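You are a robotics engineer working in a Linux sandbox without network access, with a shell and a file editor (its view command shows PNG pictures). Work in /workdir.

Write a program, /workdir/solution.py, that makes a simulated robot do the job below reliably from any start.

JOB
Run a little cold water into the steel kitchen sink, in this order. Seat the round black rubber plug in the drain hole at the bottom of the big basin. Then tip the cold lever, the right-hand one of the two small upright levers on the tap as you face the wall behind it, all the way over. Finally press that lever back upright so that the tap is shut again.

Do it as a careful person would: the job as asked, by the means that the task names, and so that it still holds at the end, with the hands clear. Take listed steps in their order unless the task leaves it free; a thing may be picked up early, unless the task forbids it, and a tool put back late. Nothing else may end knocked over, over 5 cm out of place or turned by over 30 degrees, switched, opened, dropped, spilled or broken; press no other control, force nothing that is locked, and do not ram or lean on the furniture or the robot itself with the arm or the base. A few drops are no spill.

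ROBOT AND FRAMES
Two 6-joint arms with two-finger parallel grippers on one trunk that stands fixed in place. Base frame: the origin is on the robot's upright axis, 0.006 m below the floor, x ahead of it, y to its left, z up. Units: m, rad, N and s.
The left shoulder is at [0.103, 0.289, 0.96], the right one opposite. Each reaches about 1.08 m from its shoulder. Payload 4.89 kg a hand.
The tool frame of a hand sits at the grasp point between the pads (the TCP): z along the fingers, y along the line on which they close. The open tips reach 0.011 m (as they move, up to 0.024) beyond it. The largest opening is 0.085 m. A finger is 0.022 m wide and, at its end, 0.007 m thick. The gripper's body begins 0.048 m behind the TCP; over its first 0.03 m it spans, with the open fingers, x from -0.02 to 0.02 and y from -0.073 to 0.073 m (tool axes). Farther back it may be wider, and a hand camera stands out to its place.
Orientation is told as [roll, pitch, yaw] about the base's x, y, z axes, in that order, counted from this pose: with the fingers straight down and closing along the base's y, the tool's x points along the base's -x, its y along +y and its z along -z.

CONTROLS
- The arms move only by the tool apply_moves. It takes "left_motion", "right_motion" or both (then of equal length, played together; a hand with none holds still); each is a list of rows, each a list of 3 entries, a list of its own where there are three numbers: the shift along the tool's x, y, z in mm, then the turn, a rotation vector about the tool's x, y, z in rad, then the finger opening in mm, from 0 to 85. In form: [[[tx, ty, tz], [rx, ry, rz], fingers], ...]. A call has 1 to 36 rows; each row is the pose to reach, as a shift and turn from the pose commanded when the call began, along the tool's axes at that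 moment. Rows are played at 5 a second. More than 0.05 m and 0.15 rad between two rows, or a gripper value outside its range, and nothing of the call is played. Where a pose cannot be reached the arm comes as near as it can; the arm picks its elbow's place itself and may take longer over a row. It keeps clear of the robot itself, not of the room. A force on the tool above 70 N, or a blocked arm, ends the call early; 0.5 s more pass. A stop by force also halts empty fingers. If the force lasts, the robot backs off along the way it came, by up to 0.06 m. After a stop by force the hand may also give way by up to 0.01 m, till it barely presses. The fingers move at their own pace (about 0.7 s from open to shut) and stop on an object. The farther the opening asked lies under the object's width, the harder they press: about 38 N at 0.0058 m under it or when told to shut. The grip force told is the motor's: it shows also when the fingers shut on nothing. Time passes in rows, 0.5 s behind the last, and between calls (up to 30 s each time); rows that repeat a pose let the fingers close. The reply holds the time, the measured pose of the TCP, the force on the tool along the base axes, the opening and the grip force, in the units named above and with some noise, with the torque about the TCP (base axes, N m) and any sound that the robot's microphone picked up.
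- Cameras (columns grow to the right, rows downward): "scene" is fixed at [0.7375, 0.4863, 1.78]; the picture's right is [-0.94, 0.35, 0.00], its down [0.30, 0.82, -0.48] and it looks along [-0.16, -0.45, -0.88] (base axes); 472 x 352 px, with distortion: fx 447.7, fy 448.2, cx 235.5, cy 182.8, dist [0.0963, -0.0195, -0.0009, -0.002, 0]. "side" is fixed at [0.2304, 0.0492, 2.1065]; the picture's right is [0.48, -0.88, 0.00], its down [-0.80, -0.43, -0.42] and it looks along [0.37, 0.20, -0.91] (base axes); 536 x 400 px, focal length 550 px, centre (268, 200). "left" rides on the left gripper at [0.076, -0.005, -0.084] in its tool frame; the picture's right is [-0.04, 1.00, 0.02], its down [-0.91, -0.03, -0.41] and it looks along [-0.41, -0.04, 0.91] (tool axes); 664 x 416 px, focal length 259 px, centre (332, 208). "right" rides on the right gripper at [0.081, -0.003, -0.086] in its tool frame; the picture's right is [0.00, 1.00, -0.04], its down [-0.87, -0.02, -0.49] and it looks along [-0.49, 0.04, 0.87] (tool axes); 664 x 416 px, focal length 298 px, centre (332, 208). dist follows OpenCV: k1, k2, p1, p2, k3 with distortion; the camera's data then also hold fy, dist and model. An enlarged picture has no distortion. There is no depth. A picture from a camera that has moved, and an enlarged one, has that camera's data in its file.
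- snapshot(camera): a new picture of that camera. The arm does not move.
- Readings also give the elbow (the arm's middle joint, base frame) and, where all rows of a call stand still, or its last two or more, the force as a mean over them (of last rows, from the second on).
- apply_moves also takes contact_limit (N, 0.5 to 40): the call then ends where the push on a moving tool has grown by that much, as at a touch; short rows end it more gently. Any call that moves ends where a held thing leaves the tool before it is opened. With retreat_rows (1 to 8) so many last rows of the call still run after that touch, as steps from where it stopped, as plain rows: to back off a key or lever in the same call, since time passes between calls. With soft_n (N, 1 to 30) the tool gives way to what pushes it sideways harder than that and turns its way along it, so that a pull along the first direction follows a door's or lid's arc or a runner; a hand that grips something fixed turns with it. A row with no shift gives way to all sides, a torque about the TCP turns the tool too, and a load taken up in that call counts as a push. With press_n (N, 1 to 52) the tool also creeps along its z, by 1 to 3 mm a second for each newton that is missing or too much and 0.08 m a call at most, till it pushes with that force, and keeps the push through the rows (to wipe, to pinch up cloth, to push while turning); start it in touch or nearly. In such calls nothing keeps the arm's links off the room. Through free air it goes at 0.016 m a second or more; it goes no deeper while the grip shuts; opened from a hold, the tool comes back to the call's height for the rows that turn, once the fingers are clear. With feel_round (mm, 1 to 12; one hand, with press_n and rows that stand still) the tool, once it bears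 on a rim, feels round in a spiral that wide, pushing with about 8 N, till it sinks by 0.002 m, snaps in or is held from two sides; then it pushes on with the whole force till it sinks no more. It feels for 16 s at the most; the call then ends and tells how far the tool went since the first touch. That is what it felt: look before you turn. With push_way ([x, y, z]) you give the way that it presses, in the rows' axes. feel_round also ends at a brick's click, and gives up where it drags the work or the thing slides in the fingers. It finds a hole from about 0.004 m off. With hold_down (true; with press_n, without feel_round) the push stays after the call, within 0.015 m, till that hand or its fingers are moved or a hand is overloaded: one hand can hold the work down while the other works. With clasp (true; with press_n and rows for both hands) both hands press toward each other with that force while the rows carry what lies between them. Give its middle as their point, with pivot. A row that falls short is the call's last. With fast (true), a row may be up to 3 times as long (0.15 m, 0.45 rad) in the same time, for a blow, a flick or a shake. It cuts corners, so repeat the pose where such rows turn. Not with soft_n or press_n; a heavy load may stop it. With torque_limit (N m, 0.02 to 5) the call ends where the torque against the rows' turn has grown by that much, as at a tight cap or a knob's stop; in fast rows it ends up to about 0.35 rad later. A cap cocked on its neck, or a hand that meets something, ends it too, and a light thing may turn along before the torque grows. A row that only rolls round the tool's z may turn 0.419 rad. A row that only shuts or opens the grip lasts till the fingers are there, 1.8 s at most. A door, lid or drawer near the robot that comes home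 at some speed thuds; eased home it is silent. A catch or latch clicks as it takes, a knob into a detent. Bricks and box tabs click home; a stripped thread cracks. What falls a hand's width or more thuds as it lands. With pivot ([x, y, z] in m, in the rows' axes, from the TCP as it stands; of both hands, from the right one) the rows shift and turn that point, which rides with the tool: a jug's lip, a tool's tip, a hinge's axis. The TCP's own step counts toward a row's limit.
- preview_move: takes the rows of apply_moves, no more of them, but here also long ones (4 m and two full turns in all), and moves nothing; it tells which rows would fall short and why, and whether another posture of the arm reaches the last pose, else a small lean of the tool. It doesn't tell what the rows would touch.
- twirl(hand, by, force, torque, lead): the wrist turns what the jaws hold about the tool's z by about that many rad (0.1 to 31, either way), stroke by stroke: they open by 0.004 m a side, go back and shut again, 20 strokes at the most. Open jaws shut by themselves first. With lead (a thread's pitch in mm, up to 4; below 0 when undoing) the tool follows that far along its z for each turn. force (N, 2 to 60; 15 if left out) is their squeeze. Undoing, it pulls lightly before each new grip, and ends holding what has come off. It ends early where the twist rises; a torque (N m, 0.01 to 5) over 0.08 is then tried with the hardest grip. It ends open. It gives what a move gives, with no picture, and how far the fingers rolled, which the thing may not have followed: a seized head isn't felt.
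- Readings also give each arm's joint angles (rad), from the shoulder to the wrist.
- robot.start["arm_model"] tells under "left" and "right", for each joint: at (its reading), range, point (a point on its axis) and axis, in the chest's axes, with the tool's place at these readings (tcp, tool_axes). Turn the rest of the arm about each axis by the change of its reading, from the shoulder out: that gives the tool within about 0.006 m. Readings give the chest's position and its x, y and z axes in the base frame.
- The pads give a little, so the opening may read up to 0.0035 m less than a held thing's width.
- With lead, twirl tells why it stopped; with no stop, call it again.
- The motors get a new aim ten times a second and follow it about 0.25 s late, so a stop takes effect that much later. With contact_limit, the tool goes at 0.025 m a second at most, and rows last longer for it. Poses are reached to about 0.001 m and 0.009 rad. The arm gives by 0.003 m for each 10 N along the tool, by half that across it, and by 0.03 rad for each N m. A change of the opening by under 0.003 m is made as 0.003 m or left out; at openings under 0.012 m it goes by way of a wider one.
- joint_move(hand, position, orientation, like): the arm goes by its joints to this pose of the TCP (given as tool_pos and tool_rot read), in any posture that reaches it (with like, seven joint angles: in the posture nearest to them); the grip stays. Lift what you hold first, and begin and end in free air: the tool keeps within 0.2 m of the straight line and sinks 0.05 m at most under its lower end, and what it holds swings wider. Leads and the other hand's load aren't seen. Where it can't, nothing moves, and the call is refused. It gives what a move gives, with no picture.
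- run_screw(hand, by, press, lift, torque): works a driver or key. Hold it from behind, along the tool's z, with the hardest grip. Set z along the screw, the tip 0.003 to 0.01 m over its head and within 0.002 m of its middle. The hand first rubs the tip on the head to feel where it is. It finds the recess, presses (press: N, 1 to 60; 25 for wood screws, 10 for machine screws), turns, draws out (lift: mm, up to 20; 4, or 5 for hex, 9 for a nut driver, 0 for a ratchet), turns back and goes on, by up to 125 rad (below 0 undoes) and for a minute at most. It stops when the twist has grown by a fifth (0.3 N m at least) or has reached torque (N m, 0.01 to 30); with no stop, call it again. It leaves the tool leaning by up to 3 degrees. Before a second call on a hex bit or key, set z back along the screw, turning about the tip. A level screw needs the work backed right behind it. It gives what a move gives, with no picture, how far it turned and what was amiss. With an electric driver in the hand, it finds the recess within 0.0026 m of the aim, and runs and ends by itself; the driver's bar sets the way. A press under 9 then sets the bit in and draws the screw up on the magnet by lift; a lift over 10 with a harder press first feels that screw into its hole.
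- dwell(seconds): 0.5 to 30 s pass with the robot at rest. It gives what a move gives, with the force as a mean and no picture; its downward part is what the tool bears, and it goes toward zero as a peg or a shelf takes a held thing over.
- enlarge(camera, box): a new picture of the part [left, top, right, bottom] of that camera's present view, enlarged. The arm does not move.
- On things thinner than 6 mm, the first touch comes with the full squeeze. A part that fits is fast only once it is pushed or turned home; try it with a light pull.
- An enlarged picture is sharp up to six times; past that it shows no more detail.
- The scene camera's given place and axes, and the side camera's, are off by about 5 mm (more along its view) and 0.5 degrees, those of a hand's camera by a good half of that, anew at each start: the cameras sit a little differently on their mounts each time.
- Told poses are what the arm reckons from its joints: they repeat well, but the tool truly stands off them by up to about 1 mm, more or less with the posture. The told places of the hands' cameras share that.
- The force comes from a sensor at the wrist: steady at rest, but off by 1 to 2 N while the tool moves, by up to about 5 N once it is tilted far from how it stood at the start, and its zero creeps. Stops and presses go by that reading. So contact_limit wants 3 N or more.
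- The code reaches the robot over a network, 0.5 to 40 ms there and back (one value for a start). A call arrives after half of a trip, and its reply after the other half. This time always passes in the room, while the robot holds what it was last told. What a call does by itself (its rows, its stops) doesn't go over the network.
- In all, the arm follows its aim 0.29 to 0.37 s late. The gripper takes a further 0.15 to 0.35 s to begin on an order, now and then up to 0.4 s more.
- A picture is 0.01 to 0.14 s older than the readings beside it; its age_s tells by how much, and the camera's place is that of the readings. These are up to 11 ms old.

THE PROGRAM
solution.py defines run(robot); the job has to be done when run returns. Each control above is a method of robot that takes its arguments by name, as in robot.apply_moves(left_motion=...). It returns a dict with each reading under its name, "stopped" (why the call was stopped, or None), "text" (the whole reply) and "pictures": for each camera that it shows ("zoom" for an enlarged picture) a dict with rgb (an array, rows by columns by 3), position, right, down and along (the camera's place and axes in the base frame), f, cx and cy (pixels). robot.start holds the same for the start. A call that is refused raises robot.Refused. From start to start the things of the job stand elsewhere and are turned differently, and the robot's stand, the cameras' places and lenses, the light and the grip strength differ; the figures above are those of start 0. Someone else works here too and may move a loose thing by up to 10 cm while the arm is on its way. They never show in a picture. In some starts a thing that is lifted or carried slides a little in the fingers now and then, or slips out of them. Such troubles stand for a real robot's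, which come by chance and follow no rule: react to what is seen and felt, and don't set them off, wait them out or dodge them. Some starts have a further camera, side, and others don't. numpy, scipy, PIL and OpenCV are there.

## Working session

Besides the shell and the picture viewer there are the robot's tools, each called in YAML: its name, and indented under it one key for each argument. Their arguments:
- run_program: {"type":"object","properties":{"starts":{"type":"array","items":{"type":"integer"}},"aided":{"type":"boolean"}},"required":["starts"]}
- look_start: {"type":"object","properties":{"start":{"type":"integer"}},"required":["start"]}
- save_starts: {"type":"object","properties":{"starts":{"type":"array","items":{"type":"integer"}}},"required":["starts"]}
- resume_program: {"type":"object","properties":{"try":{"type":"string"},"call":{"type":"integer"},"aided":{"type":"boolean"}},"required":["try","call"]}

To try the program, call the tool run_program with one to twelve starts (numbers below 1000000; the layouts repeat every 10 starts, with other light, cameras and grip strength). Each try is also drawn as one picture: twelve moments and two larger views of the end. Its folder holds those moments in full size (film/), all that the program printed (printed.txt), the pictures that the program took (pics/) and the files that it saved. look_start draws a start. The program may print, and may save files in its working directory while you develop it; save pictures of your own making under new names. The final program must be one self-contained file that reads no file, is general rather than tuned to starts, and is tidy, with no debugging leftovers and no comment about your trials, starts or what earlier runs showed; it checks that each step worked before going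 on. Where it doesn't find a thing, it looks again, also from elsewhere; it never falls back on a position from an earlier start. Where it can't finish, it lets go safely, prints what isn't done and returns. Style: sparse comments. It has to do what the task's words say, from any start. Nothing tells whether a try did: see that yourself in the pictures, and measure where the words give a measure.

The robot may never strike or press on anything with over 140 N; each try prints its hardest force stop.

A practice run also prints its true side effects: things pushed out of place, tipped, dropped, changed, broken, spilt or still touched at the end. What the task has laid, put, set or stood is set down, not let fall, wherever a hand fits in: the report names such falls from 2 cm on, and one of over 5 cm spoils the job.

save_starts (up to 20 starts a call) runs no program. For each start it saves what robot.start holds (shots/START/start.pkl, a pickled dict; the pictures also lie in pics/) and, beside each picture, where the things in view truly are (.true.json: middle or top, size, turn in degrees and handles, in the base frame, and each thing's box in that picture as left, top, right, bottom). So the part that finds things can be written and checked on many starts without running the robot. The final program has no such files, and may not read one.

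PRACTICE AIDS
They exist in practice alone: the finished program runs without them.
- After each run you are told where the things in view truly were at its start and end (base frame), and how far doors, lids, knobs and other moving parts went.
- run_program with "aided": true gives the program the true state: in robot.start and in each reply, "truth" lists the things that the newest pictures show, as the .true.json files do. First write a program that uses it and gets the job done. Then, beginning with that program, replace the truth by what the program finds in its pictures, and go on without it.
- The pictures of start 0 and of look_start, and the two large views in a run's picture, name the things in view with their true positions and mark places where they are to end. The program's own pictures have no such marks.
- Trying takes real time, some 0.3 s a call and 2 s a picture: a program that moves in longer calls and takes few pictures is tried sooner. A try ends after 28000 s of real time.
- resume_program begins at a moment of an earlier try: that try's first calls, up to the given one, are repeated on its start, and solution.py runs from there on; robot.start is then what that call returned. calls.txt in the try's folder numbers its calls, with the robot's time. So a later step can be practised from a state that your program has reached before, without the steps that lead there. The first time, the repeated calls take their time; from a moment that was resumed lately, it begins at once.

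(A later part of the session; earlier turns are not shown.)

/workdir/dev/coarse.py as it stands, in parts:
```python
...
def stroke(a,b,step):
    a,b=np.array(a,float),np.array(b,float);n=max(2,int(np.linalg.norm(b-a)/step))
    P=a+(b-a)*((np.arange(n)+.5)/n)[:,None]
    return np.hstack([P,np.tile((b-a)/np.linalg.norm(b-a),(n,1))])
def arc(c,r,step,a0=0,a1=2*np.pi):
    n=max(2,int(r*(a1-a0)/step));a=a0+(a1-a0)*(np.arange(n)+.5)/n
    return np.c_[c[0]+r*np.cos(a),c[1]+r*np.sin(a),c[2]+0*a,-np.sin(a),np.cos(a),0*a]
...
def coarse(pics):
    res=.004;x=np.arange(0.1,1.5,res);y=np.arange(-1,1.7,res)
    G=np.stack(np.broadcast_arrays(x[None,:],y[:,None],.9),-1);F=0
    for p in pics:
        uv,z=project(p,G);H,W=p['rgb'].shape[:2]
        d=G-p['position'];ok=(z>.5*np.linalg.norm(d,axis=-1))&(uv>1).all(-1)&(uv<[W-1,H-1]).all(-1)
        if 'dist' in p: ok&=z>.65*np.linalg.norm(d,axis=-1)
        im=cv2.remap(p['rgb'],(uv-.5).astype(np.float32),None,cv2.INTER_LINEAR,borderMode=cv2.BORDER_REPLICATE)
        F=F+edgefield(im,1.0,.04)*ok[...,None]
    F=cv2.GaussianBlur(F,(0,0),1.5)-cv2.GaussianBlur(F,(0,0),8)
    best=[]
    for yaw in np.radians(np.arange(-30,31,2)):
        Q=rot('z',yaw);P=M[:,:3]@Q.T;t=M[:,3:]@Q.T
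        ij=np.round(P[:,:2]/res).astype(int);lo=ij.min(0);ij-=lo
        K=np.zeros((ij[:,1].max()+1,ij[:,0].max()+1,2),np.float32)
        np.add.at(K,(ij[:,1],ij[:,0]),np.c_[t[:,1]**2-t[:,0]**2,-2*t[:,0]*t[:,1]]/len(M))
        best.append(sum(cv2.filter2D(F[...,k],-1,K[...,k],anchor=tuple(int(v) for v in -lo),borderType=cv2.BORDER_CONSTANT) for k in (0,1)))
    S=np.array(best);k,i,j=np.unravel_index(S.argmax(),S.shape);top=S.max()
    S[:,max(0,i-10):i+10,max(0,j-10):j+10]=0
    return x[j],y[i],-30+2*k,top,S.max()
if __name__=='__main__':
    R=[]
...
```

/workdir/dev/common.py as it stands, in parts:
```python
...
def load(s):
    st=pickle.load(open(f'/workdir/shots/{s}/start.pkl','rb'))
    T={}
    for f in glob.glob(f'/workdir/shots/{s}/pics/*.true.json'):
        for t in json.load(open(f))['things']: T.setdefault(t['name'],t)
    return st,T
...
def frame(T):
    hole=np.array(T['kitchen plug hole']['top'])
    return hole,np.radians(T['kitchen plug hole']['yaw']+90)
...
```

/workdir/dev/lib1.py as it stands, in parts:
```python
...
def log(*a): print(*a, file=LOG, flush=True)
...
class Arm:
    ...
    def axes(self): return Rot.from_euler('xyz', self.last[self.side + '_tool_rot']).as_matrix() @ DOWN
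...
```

```bash
cd /workdir && cut -c1-260 runs/012_start46/log.txt | head -36; echo; cut -c1-700 runs/012_start18/log.txt | sed 's/the commanded pose now lies.*got//'
```

```text
right [0.388 0.004 1.256] err [ 0.  -0.  -0.2] F [-0.3  0.   0.1] open 0.0853 None 1.1 []
{'stopped': None, 'text': 'left hand would fall short: row 2 (row 2: joint 3 at its end (1 is at the shoulder); short by 0.24 m and 0.0 rad; no clear posture reaches the last pose from here)', 'left hand would fall short': 'row 2 (row 2: joint 3 at its end (1 
{'stopped': None, 'text': 'every row is in reach', 'every row is in reach': '', 'pictures': {}}
left [0.2809 0.8962 1.126 ] err [ 0.3  1.  -0.3] F [ 0.4 -0.2 -1. ] open 0.0853 None 4.4 []
left [0.4944 0.9217 1.126 ] err [ 0.2 -0.6 -0.6] F [0.1 0.2 0.1] open 0.0853 None 6.5 []
    over plug [0.047 0.26  0.135] 0 lever 0.0 False
left [0.48   0.7991 0.9811] err [ 0.2 -0.2  0.1] F [ 0.5  0.1 -0.2] open 0.0853 None 8.2 []
    drain plug [0.047 0.26  0.135] 0 lever 0.0 False
left [0.536  0.8897 0.9771] err [-0.  -1.  -0.6] F [ 0.  -0.5  0. ] open 0.0853 None 10.7 []
    drain plug [0.047 0.26  0.135] 0 lever 0.0 False
left [0.5801 0.8111 0.8356] err [ 0.4 -0.1 -0.2] F [0.4 0.3 0.6] open 0.0853 None 13.3 []
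    drain plug [0.047 0.26  0.135] 0 lever 0.0 False
left [0.588 0.812 0.956] err [ 0.6 -0.2  0. ] F [-0.2  0.2  0.2] open 0.0853 None 15.6 []
    drain plug [0.047 0.26  0.135] 0 lever 0.0 False
left [0.5324 0.8557 1.006 ] err [-0.3 -0.  -0.7] F [ 0.9 -0.3 -0.2] open 0.0853 None 16.9 []
left [0.5623 1.0667 1.0691] err [-0.2  0.2  0.3] F [0. 0. 0.] open 0.0853 None 19.2 []
    tray plug [0.047 0.26  0.135] 0 lever 0.0 False
    trayz plug [0.047 0.26  0.135] 0 lever 0.0 False
left [0.7012 1.0546 1.1284] err [-35.1   1.8 -16.2] F [ 0.1 -0.5  0.1] open 0.0853 None 21.4 []
    tap plug [0.047 0.26  0.135] 0 lever 0.0 False
    tapw plug [0.047 0.26  0.135] 0 lever 0.0 False
left [0.6804 0.9586 1.1224] err [-20.2  -0.  -17.9] F [ 0.8  1.2 -0.4] open 0.0853 None 23.7 []
    tap plug [0.047 0.26  0.135] 0 lever 0.0 False
    tapw plug [0.047 0.26  0.135] 0 lever 0.0 False
left [0.604 1.076 1.021] err [-52.2 -13.3  -0.1] F [-0.3  0.3  0.2] open 0.0853 None 26.8 []
    plug plug [0.047 0.26  0.135] 0 lever 0.0 False
left [0.604 1.076 0.961] err [-61.4 -11.6   1.2] F [0.  0.1 0.2] open 0.0853 None 28.8 []
    plug plug [0.047 0.26  0.135] 0 lever 0.0 False
left [0.604 1.076 0.946] err [-63.4 -11.2   1.4] F [0.  0.1 0.1] open 0.036 None 30.4 []
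left [0.604  1.076  0.9245] err [-66.7 -10.7   1.5] F [-0.2  0.3  0.5] open 0.036 None 32.2 []
left [0.604  1.076  0.9245] err [-66.7 -10.8   1.8] F [-0.4  0.1  0.4] open 0.0 None 33.5 []
left [0.604 1.076 0.961] err [-60.9 -11.4   0.1] F [-0.1  0.  -0.4] open 0.0 None 34.4 []
    held plug [0.047 0.26  0.135] 0 lever 0.0 False
left [0.588 0.812 0.826] err [-36.   -6.9  -8.4] F [0.1 0.2 0.1] open 0.0 None 37.9 []
    held plug [0.047 0.26  0.135] 0 lever 0.0 False
left [0.588 0.812 0.826] err [-36.   -6.9  -8.4] F [-0.1  0.5  0.4] open 0.04 None 39.5 []

right [ 0.4356 -0.3977  1.242 ] err [-0.5 -0.1  0.4] F [0.3 0.5 0.3] open 0.0852 None 2.5 []
{'stopped': None, 'text': 'left hand would fall short: row 2 (row 2: joint 3 at its end (1 is at the shoulder); short by 0.485 m and 0.0 rad; no clear posture reaches the last pose from here)', 'left hand would fall short': 'row 2 (row 2: joint 3 at its end (1 is at the shoulder); short by 0.485 m and 0.0 rad; no clear posture reaches the last pose from here)', 'pictures': {}}
{'stopped': None, 'text': 'every row is in reach', 'every row is in reach': '', 'pictures': {}}
left [0.4763 0.0204 1.112 ] err [ 0.2 -0.4 -0.4] F [0.1 0.4 0.4] open 0.0852 None 4.6 []
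left [ 0.6852 -0.0052  1.112 ] err [-0.3  0.7 -0.5] F [-0.6  0.2  0. ] open 0.0852 None 6.5 []
    over plug [0.005 0.247 0.135] 0 lever 0.0 False
left [ 0.6421 -0.1208  0.9671] err [-0.1  0.8  0.6] F [-0.3 -0.4 -0.2] open 0.0852 None 8.2 []
    drain plug [0.005 0.247 0.135] 0 lever 0.0 False
left [ 0.7181 -0.0462  0.9631] err [-1.   0.1 -0.3] F [0.2 0.3 0.6] open 0.0852 None 10.6 []
    drain plug [0.005 0.247 0.135] 0 lever 0.0 False
left [ 0.7421 -0.133   0.8216] err [-1.   0.1  0.2] F [-0.5  0.5  0.1] open 0.0852 None 13.2 []
    drain plug [0.005 0.247 0.135] 0 lever 0.0 False
left [ 0.75  -0.134  0.942] err [-0.5  0.6 -0.2] F [-0.3  0.6 -0.3] open 0.0852 None 15.4 []
    drain plug [0.005 0.247 0.135] 0 lever 0.0 False
left [ 0.7065 -0.0783  0.992 ] err [ 0.1 -0.  -0.6] F [0.2 0.3 0.3] open 0.0852 None 16.7 []
left [0.7857 0.1195 1.0551] err [-0.3  0.8 -0.6] F [0.  0.2 0.2] open 0.0852 None 19.0 []
    tray plug [0.005 0.247 0.135] 0 lever 0.0 False
    trayz plug [0.005 0.247 0.135] 0 lever 0.0 False
left [0.9181 0.0749 1.1134] err [-0.3  0.4  0. ] F [-0.5  0.   1. ] open 0.0852 None 21.3 []
    tap plug [0.005 0.247 0.135] 0 lever 0.0 False
    tapw plug [0.005 0.247 0.135] 0 lever 0.0 False
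left [ 0.8751 -0.0134  1.1074] err [-0.1  0.5 -0.6] F [-0.5 -1.   0.7] open 0.0852 None 23.5 []
    tap plug [0.005 0.247 0.135] 0 lever 0.0 False
    tapw plug [0.005 0.247 0.135] 0 lever 0.0 False
left [0.785 0.111 1.007] err [-0.3  0.5  0. ] F [ 0.2 -0.2  0.5] open 0.0852 None 25.6 []
    plug plug [0.005 0.247 0.135] 0 lever 0.0 False
left [0.785 0.111 0.947] err [-0.6 -0.1 -0.5] F [0.  0.2 0. ] open 0.0852 None 26.7 []
    plug plug [-0.022  0.261  0.135] 0 lever 0.0 False
left [0.76  0.128 0.932] err [-0.6  0.5 -0.1] F [0.  0.1 0. ] open 0.0356 None 28.3 []
left [0.76   0.128  0.9105] err [-0.6  0.5  0. ] F [-0.3  0.1  0.4] open 0.0356 None 30.1 []
left [0.76   0.128  0.9105] err [-0.6  0.5  0.1] F [-0.2  0.   0.4] open 0.0175 None 31.6 []
left [0.76  0.128 0.947] err [-0.6  0.6 -0.8] F [-0.8  0.8 -0.8] open 0.0175 None 32.5 []
    held plug [-0.022  0.262  0.17 ] 1 lever 0.0 False
left [ 0.75  -0.134  0.812] err [0.  0.3 0. ] F [-0.2 -0.5 -0.1] open 0.0175 None 35.9 []
    held plug [0.001 0.001 0.036] 1 lever 0.0 False
left [ 0.75  -0.134  0.762] err [ 0.4  0.2 13.3] F [-0.5  0.6  1.4] open 0.0175 stopped in row 16 (left hand): the force on the tool changed by as much as was asked;  39.8 []
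left [ 0.7504 -0.1338  0.7753] err [0. 0. 0.] F [-0.5  0.   0.5] open 0.04 None 41.0 []
left [ 0.75  -0.134  0.852] err [-0.7 -0.1 -0.2] F [ 0.   0.1 -0.4] open 0.0852 None 42.7 []
    seated plug [0.001 0.001 0.   ] 0 lever 0.0 False
left [ 0.75  -0.134  0.942] err [-0.9 -0.4  0.4] F [-0.1 -0.3  0. ] open 0.0852 None 44.2 []
    basin plug [0.001 0.001 0.   ] 0 lever 0.0 False
left [ 0.7423 -0.0323  1.022 ] err [-0.9  0.5 -0.1] F [-0.5 -0.2 -0.1] open 0.0283 None 45.7 []
left [0.8006 0.0186 1.0724] err [-1.3 -0.3  0.1] F [-1.  -0.6  0.9] open 0.0283 None 49.8 []
left [ 0.9389 -0.0179  1.0338] err [-2.1 -0.2  0.6] F [-0.8 -0.2  0.5] open 0.0283 None 51.3 []
    lever plug [0.001 0.001 0.   ] 0 lever 0.0 False
left [ 0.9778 -0.0422  0.9952] err [-1.2 -0.2  0.5] F [-1.   0.2  1. ] open 0.0283 None 54.6 []
    lever plug [0.001 0.001 0.   ] 0 lever 0.0 False
left [ 0.9392 -0.0294  0.9665] err [-1.6 -2.2  3.3] F [ 0.2 -4.2  5.6] open 0.0293 None 58.1 []
left [ 0.9359 -0.0298  0.9458] err [-1.5 -0.8 14.9] F [ 0.3 -1.6  2.5] open 0.0289 stopped in row 15 (left hand): the force on the tool changed by as much as was asked;  61.6 []
    lever plug [0.001 0.001 0.   ] 0 lever 75.0 False
left [ 0.9437 -0.0404  0.9666] err [-0.5  1.7 -1.8] F [-1.4 -0.5  1. ] open 0.0283 None 62.7 []
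    lever plug [0.001 0.001 0.   ] 0 lever 75.0 False
left [ 0.9717 -0.0412  1.0082] err [-1.3  2.1 -1.7] F [-5.6  1.8  0.2] open 0.0293 None 66.4 []
left [ 0.9922 -0.0438  1.0103] err [-11.8   3.   -0.5] F [-5.8  2.9  0.8] open 0.0293 stopped in row 12 (left hand): the force on the tool changed by as much as was asked;  69.2 []
    lever plug [0.001 0.001 0.   ] 0 lever -0.0 False
left [ 0.9364 -0.0165  1.0449] err [ 0.4 -0.9 -2. ] F [-0.3 -0.2  1.1] open 0.0283 None 71.3 []
    lever plug [0.001 0.001 0.   ] 0 lever -0.0 False
left [0.8006 0.0186 1.0724] err [ 0.3 -0.7 -3.3] F [-0.7 -0.6  0.7] open 0.0283 None 72.8 []
left [ 0.7103 -0.1291  0.982 ] err [ 0.7 -1.7 -2.9] F [0.  0.5 0.1] open 0.0852 None 76.7 []
    wet plug [0.001 0.001 0.   ] 0 lever -0.0 False
```

```bash
cd /workdir/dev && cat > ks.py <<'E'
import sys,pickle,cv2,numpy as np,glob,os
tags=sys.argv[1].split(',');n=int(sys.argv[2]);s=float(sys.argv[3]);ims=[]
for d in sys.argv[4:]:
    for k in pickle.load(open(d+'/keep.pkl','rb')):
        if k['tag'] in tags:
            im=cv2.resize(k['pic']['rgb'][::-1,::-1,::-1].copy(),None,fx=s,fy=s,interpolation=cv2.INTER_AREA)
            cv2.putText(im,d.split('start')[-1]+' '+k['tag'],(3,12),0,.4,(0,255,255));ims.append(im)
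while len(ims)%n: ims.append(0*ims[0])
cv2.imwrite('/workdir/dev/s.png',np.vstack([np.hstack(ims[i:i+n]) for i in range(0,len(ims),n)]))
E
python3 ks.py over,drain,tray,trayz,tap,tapw,plug,held,seated,basin,lever,wet 6 0.5 ../runs/012_start1 ../runs/012_start7
```

```text
(no output)
```

View /workdir/dev/s.png

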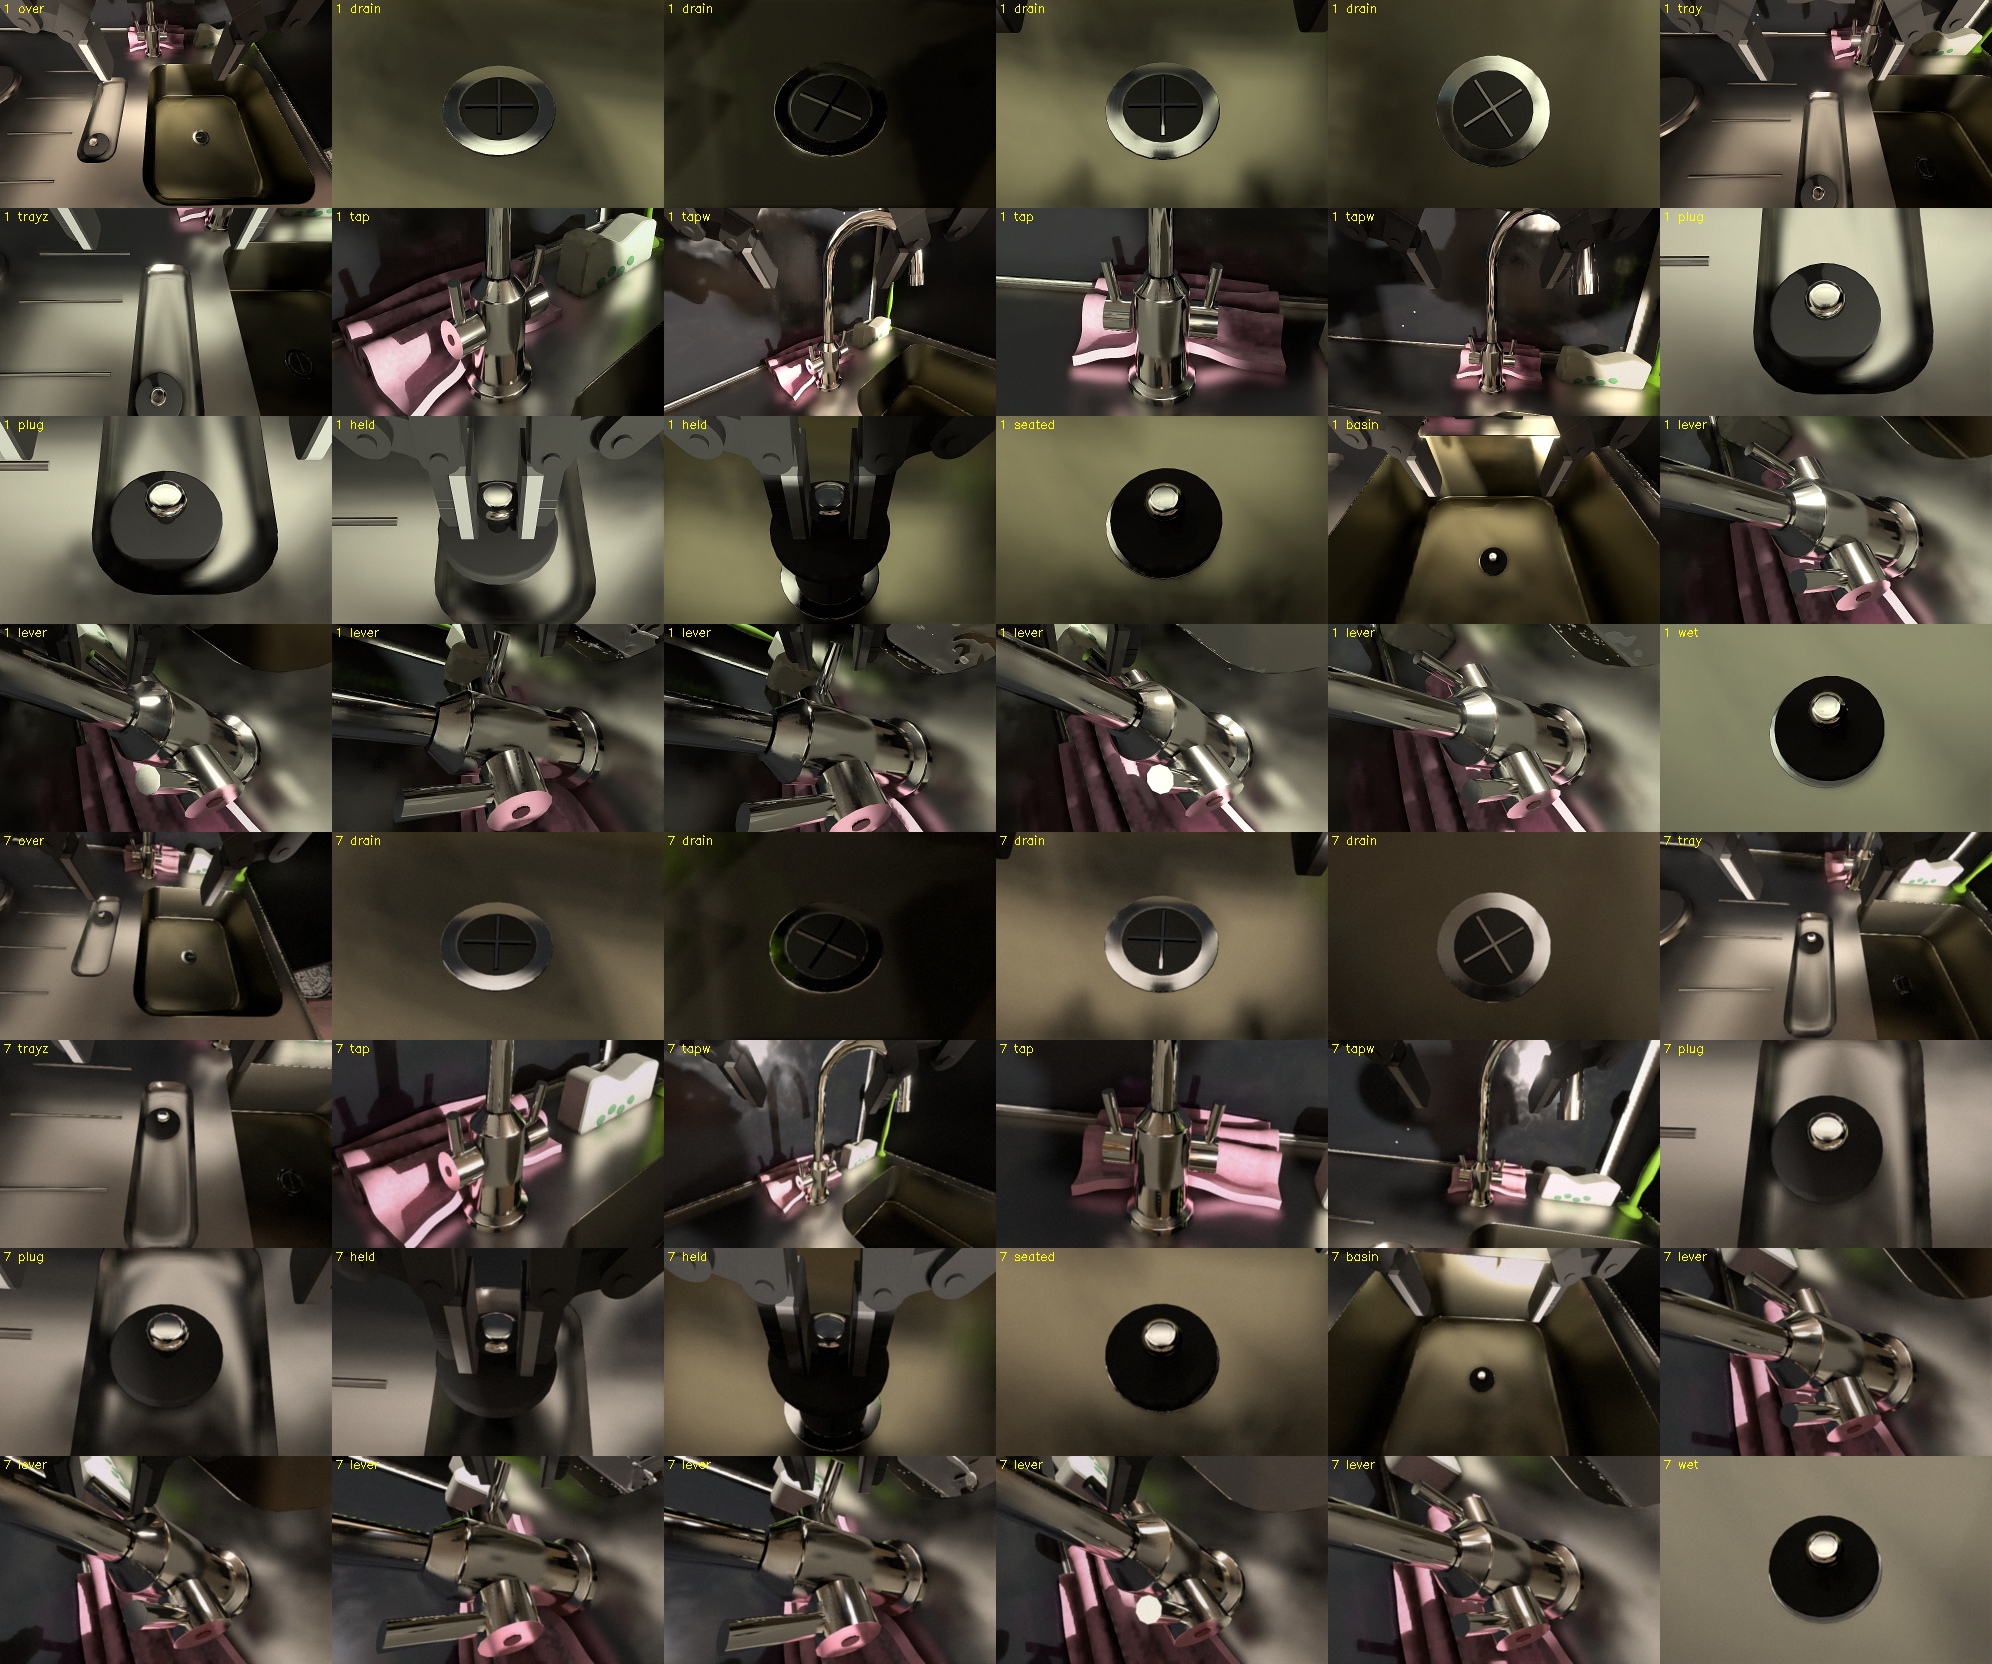

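```bash
cd /workdir/dev && cat > vis.py <<'E'
from common import *
from coarse import stroke,arc,rrect
from scipy.optimize import least_squares,minimize
np.set_printoptions(suppress=True,precision=4,linewidth=170)
def unit(v): return v/np.linalg.norm(v,axis=-1,keepdims=True)
class View:
    def __init__(s,pic,tool):
        s.rgb=pic['rgb'];s.tool=tool;s.told=np.array(pic['position']),np.array([pic['right'],pic['down'],pic['along']]).T
        s.eye,s.axes=s.told;s.f=pic['f'];s.c=np.array([pic['cx'],pic['cy']])-.5;s.fields={}
    def correct(s,e):
        s.eye=s.told[0]+s.tool@e[:3];s.axes=Rot.from_rotvec(s.tool@e[3:]).as_matrix()@s.told[1];return s
    def project(s,P):
        d=(P-s.eye)@s.axes;return s.c+s.f*d[...,:2]/np.maximum(d[...,2:],1e-3)
    def scale(s,P): return s.f/((P-s.eye)@s.axes[:,2])
    def edges(s,sig):
        sig=round(max(sig,1.0),1)
        if sig not in s.fields:
            g=np.log(cv2.GaussianBlur(s.rgb.astype(np.float32),(0,0),sig)+12)
            gx=cv2.Sobel(g,-1,1,0)*sig/8;gy=cv2.Sobel(g,-1,0,1)*sig/8
            m=np.sqrt((gx*gx+gy*gy).mean(2,keepdims=True))
            s.fields[sig]=np.dstack([(gx*gx-gy*gy).mean(2),(2*gx*gy).mean(2)])/(m+0.02)**2
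        return s.fields[sig]
    def score(s,O,places,step):
        P=places[:,None]+O[:,:3];uv=s.project(P);t=unit(s.project(P+1e-4*O[:,3:])-uv)
        F=cv2.remap(s.edges(.6*step*s.scale(places.mean(0))),uv.astype(np.float32),None,cv2.INTER_LINEAR)
        return (F[...,0]*(t[...,1]**2-t[...,0]**2)-2*F[...,1]*t[...,0]*t[...,1]).mean(1)
    def match(s,O,p,radius,step=.0015,basis=None):
        basis=s.axes.T[:2] if basis is None else basis
        for _ in range(3):
            a=np.arange(-radius,radius+1e-6,step);G=p+np.stack(np.meshgrid(a,a),-1).reshape(-1,2)@basis
            sc=s.score(O,G,step);p=G[sc.argmax()];radius,step=step*4/3,step/3
        return p,sc.max()
def turned(O,R): return np.hstack([O[:,:3]@R.T,O[:,3:]@R.T])
def rod(a,b,r,eye,step=.002):
    a,b=np.array(a),np.array(b);n=r*unit(np.cross(b-a,a-eye))
    return np.vstack([stroke(a+n,b+n,step),stroke(a-n,b-n,step)])
def ring(ro=.0267,ri=.0189,h=.002): return np.vstack([arc([0,0,0],.0267,.003)*[ro/.0267,ro/.0267,1,1,1,1],arc([0,0,h],.0189,.003)*[ri/.0189,ri/.0189,1,1,1,1]])
def calib(K,RING,fix=None):
    T=K[0]['T'];hole=np.array(T['kitchen plug hole']['top']);obs=[]
    for k in K:
        if k['tag']=='drain':
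            v=View(k['pic'],k['axes']);p,sc=v.match(RING,hole,.02);obs.append((v,v.project(p),sc))
    def f(x):
        return np.concatenate([(v.correct(x[3:]).project(x[:3])-uv)/v.scale(hole)/.0004 for v,uv,_ in obs]+[x[3:6]/.003,x[6:]/.005])
    r=least_squares(f,np.r_[hole,np.zeros(6)],x_scale=.003)
    return r.x,r.fun[:8]*.4,[o[2] for o in obs],hole
if __name__=='__main__':
    for d in sorted(glob.glob('../runs/012_*')):
        K=pickle.load(open(d+'/keep.pkl','rb'));x,res,sc,hole=calib(K,ring())
        print(d,'hole err',1000*(x[:3]-hole),'cam',1000*x[3:],'\n res',res,np.round(sc,2))
        V=[View(k['pic'],k['axes']).correct(x[3:]) for k in K if k['tag']=='drain']
        P=[v.match(ring(),x[:3],.003)[0] for v in V]
        r=minimize(lambda y:-sum(v.match(ring(*y/1000),p,.0006,.0003)[1] for v,p in zip(V,P)),[26.7,18.9,2],method='Nelder-Mead',options=dict(xatol=.03,fatol=1e-3,initial_simplex=np.array([26.7,18.9,2])+np.vstack([np.zeros(3),.5*np.eye(3)])));print(' ring',r.x,r.fun/4)
E
python3 vis.py
```

```text
../runs/012_start1 hole err [-0.1931 -1.3044 -3.3056] cam [-0.3047 -1.0468 -0.0676  0.1207 -0.3052  0.2024] 
 res [-0.2452  0.1939  0.1085 -0.2195 -0.1056  0.0044  0.2235  0.026 ] [0.56 0.61 0.57 0.63]
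 ring [27.5789 19.3728  0.6662] -0.7253426023689533
../runs/012_start18 hole err [ 0.2494 -0.346  -1.7989] cam [ 1.9941 -1.5175  0.6281  6.1175  1.9617  0.3338] 
 res [ 0.1391 -0.135  -0.1677  0.1676  0.2688  0.0094 -0.2661 -0.0791] [0.57 0.63 0.64 0.68]
 ring [27.3122 19.0081  0.5092] -0.7489729001600086
../runs/012_start46 hole err [-0.1161  0.7516  3.323 ] cam [ 0.3065 -1.3531 -0.3042  8.9471  0.5002  0.3096] 
 res [-0.1517 -0.0975 -0.0682  0.1109  0.329  -0.0187 -0.1356  0.0041] [0.54 0.62 0.69 0.71]
 ring [26.4796 18.5248  0.2484] -0.7476101833088309
../runs/012_start7 hole err [ 0.7064 -0.5592 -0.8291] cam [-2.8698  0.4537  2.0329  3.1449 -6.8922  0.0001] 
 res [-0.0791 -0.0317  0.0183  0.19    0.1702 -0.2408 -0.0981  0.1144] [0.54 0.58 0.61 0.6 ]
 ring [27.0954 18.9717  0.1793] -0.7033240246253862
```

```bash
cd /workdir && ls . dev runs && cat solution.py
```

```text
.:
dev
pics
runs
shots
solution.py
start0

dev:
E.npy
avg.py
coarse.py
common.py
geo.py
geo2.py
hand.py
ks.py
lib0.py
lib1.py
m_left.png
m_right.png
m_scene.png
m_side.png
model.py
mont.py
s.png
sheet.py
stands.py
stream.py
summ.py
vis.py

runs:
002_start0
010_start10
011_start10
012_start1
012_start18
012_start46
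012_start7
import pickle
import numpy as np
import cv2
from scipy.spatial.transform import Rotation as Rot

DOWN = np.diag([-1.0, 1.0, -1.0])
UP = np.array([0, 0, 1.0])
LOG = open('log.txt', 'w')
def log(*a): print(*a, file=LOG, flush=True)
def rot(axis, a): return Rot.from_euler(axis, a).as_matrix()
def unit(v): return v / np.linalg.norm(v)
def attitude(heading=0.0, lean=0.0, roll=0.0): return rot('z', heading) @ rot('y', -lean) @ rot('z', roll) @ DOWN

class Arm:
    def __init__(self, robot, side):
        self.robot, self.side = robot, side
        self.last = robot.start
        self.grip = min(0.085, self.opening)
        self.aim, self.aim_axes = self.pos, self.axes
    @property
    def pos(self): return np.array(self.last[self.side + '_tool_pos'], float)
    @property
    def axes(self): return Rot.from_euler('xyz', self.last[self.side + '_tool_rot']).as_matrix() @ DOWN
    @property
    def force(self): return np.array(self.last[self.side + '_contact_force'], float)
    @property
    def opening(self): return self.last[self.side + '_opening']
    def row(self, p, R):
        return [(1000 * (p - self.aim) @ self.aim_axes).tolist(), Rot.from_matrix(self.aim_axes.T @ R).as_rotvec().tolist(), 1000 * self.grip]
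    def follow(self, poses, step=0.04, **kw):
        p, R, path = self.aim, self.aim_axes, []
        for q, Q in poses:
            w = Rot.from_matrix(R.T @ Q).as_rotvec()
            n = int(max(1, np.ceil(np.linalg.norm(q - p) / step), np.ceil(np.linalg.norm(w) / 0.13)))
            path += [(p + t * (q - p), R @ Rot.from_rotvec(t * w).as_matrix()) for t in np.arange(1, n + 1) / n]
            p, R = q, Q
        for i in range(0, len(path), 36):
            part = path[i:i + 36]
            self.last = self.robot.apply_moves(**{self.side + '_motion': [self.row(*x) for x in part]}, **kw)
            self.aim, self.aim_axes = part[-1]
            if self.last['stopped']:
                self.aim, self.aim_axes = self.pos, self.axes
                break
        extra = [l for l in self.last['text'].split('\n') if not l.startswith(('left', 'right', 'chest', 'time', 'stopped'))]
        log(self.side, np.round(p, 4), 'err', np.round(1000 * (self.pos - p), 1), 'F', self.force, 'open', self.opening, self.last['stopped'], self.last['time_s'], extra)
        return self.last['stopped']
    def go(self, p, R=None, **kw):
        return self.follow([(np.array(p, float), self.aim_axes if R is None else R)], **kw)
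    def fingers(self, g):
        self.grip = g
        return self.go(self.aim)

def truth(r, T=None):
    T = {} if T is None else T
    for t in r.get('truth') or []: T[t['name']] = t
    return T

def project(pic, P):
    d = np.asarray(P, float) - pic['position']
    z = d @ pic['along']
    return np.stack([pic['cx'] + pic['f'] * (d @ pic['right']) / z, pic['cy'] + pic.get('fy', pic['f']) * (d @ pic['down']) / z], -1), z

def run(robot):
    T = truth(robot.start)
    hole = np.array(T['kitchen plug hole']['top']); piv = np.array(T['cold tap lever']['pivot'])
    th = np.arctan2(*(piv - hole)[[1, 0]]) - np.arctan2(0.153, 0.2299)
    S = rot('z', th)
    W = lambda *p: hole + S @ np.array(p, float)
    L = Arm(robot, 'left'); Rr = Arm(robot, 'right')
    p0 = robot.start['pictures']['left']
    mount = {k: (p0[k] - (L.pos if k == 'position' else 0)) @ L.axes for k in ('position', 'right', 'down', 'along')}
    keep = []
    def plug():
        p = np.array(T['sink plug']['centre']); p[2] = T['sink plug']['foot_top_z'][0]
        return p
    def look(tag, P=None, half=None):
        if P is None:
            r = robot.snapshot(camera='left'); pic = r['pictures']['left']
        else:
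            cam = dict(p0, **{k: L.axes @ v + (L.pos if k == 'position' else 0) for k, v in mount.items()})
            uv, z = project(cam, P)
            h = np.clip(cam['f'] * half / z / 208, 1 / 6, 1) * np.array([332, 208])
            uv = np.clip(uv, h, [664, 416] - h)
            r = robot.enlarge(camera='left', box=[int(round(x)) for x in np.r_[uv - h, uv + h]]); pic = r['pictures']['zoom']
        truth(r, T)
        log('   ', tag, 'plug', np.round((plug() - hole) @ S, 3), T['sink plug']['tilt'], 'lever', T['cold tap lever']['now'], 'left_tool_pos' in r)
        keep.append(dict(tag=tag, pic=pic, pos=L.pos, axes=L.axes, T=dict(T), reply={k: v for k, v in r.items() if k.startswith('left')}))
    def aim_at(P, D, heading, lean):
        R = S @ attitude(heading, lean)
        L.go(P - D * R[:, 2], R)
    q = (Rr.pos - hole) @ S
    Rr.follow([(W(min(q[0], -0.28), q[1], 0.5), DOWN), (W(min(q[0], -0.28), min(q[1], -0.3), 0.5), DOWN)])
    r = robot.preview_move(left_motion=[L.row(W(0, 0, 0.2), DOWN), L.row(W(0.5, 0, 0.2), DOWN)])
    log({k: v for k, v in r.items() if k != 'truth'})
    r = robot.preview_move(left_motion=[L.row(W(-0.1, 0, 0.2), DOWN)])
    log({k: v for k, v in r.items() if k != 'truth'})
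    q = (L.pos - hole) @ S
    L.go(W(min(q[0], -0.1), 0.12, 0.37), S @ attitude(0, 0.1))
    L.go(W(-0.08, 0.12, 0.37))
    look('over')
    for D, h, l in ((0.25, 0, 0.45), (0.24, -1.1, 0.4), (0.08, 0, 0.1), (0.2, 1.0, 0.0)):
        aim_at(hole, D, h, l); look('drain', hole, 0.05)
    tray = W(0.01, 0.256, 0.145)
    L.go(W(-0.05, 0.05, 0.25))
    aim_at(tray + S @ [0.02, 0, 0], 0.17, 0, 0.15); look('tray'); look('trayz', tray, 0.14)
    for h, l in ((-0.7, 0.75), (0.15, 0.8)):
        R = S @ attitude(h, l)
        L.go(piv + 0.04 * UP - 0.17 * R[:, 2], R); look('tap', piv, 0.08); look('tapw')
    for D in (0.13, 0.07):
        aim_at(plug(), D, 0, 0.0); look('plug', plug(), 0.05)
    p = plug()
    L.grip = 0.036
    L.go(p + 0.055 * UP)
    L.go(p + 0.0335 * UP, step=0.004, contact_limit=5)
    L.fingers(0)
    L.go(p + 0.07 * UP)
    look('held', L.pos - 0.025 * UP, 0.045)
    L.follow([(W(-0.02, 0.07, 0.205), L.aim_axes), (W(0, 0, 0.14), L.aim_axes), (W(0, 0, 0.07), L.aim_axes)], step=0.03)
    look('held', L.pos - 0.025 * UP, 0.045)
    if L.opening > 0.01:
        L.go(hole + 0.02 * UP, step=0.003, contact_limit=12)
    L.fingers(0.04)
    L.grip = 0.085
    aim_at(hole, 0.11, 0, 0); look('seated', hole, 0.05)
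    L.go(W(0.0, 0, 0.2), S @ attitude(0, 0.1)); look('basin')
    gap = 0.028
    def pose(deg, sign, e=0.009, slack=0.0):
        t = np.clip(deg / 40, 0, 1)
        R = S @ attitude(-np.radians(25 + 7 * t), np.radians(50 + 5 * t), -np.pi / 2)
        M = S @ rot('y', -np.radians(deg))
        tip = piv + M @ [-0.004, -0.0405, 0.045]
        d = M @ unit(np.array([-0.004, -0.008, 0.045]))
        n = sign * R[:, 1]
        E = tip + 0.0042 * unit(n - (n @ d) * d)
        Q = E + e * (R[:, 2] if n @ d > 0 else -d)
        return Q - n * (gap / 2 - slack) - 0.0225 * R[:, 2], R
    p1, R = pose(0, 1, slack=0.004)
    L.grip = gap
    L.go(W(-0.02, 0.1, 0.28))
    L.go(p1 - 0.12 * R[:, 2] + S @ [-0.1, 0, 0], R)
    L.go(p1 - 0.06 * R[:, 2], R)
    look('lever', piv, 0.06)
    L.go(p1, R, step=0.005, contact_limit=6)
    look('lever', piv, 0.06)
    L.follow([pose(a, 1) for a in range(0, 66, 5)], contact_limit=40)
    L.follow([pose(a, 1) for a in range(68, 100, 2)], contact_limit=10)
    look('lever', piv, 0.06)
    L.follow([pose(80, -1, slack=0.002)], step=0.01)
    look('lever', piv, 0.06)
    L.follow([pose(a, -1) for a in range(75, 9, -5)], contact_limit=40)
    L.follow([pose(a, -1) for a in range(8, -24, -2)], contact_limit=10)
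    look('lever', piv, 0.06)
    p2, R = pose(0, -1, slack=0.005)
    L.follow([(p2, R), (p2 - 0.06 * R[:, 2], R)], step=0.01)
    look('lever', piv, 0.06)
    L.go(p1 - 0.12 * R[:, 2] + S @ [-0.1, 0, 0], R)
    L.grip = 0.085
    L.go(W(-0.04, 0, 0.24), S @ attitude(0, 0.2)); look('wet', hole, 0.05)
    pickle.dump(keep, open('keep.pkl', 'wb'))
```

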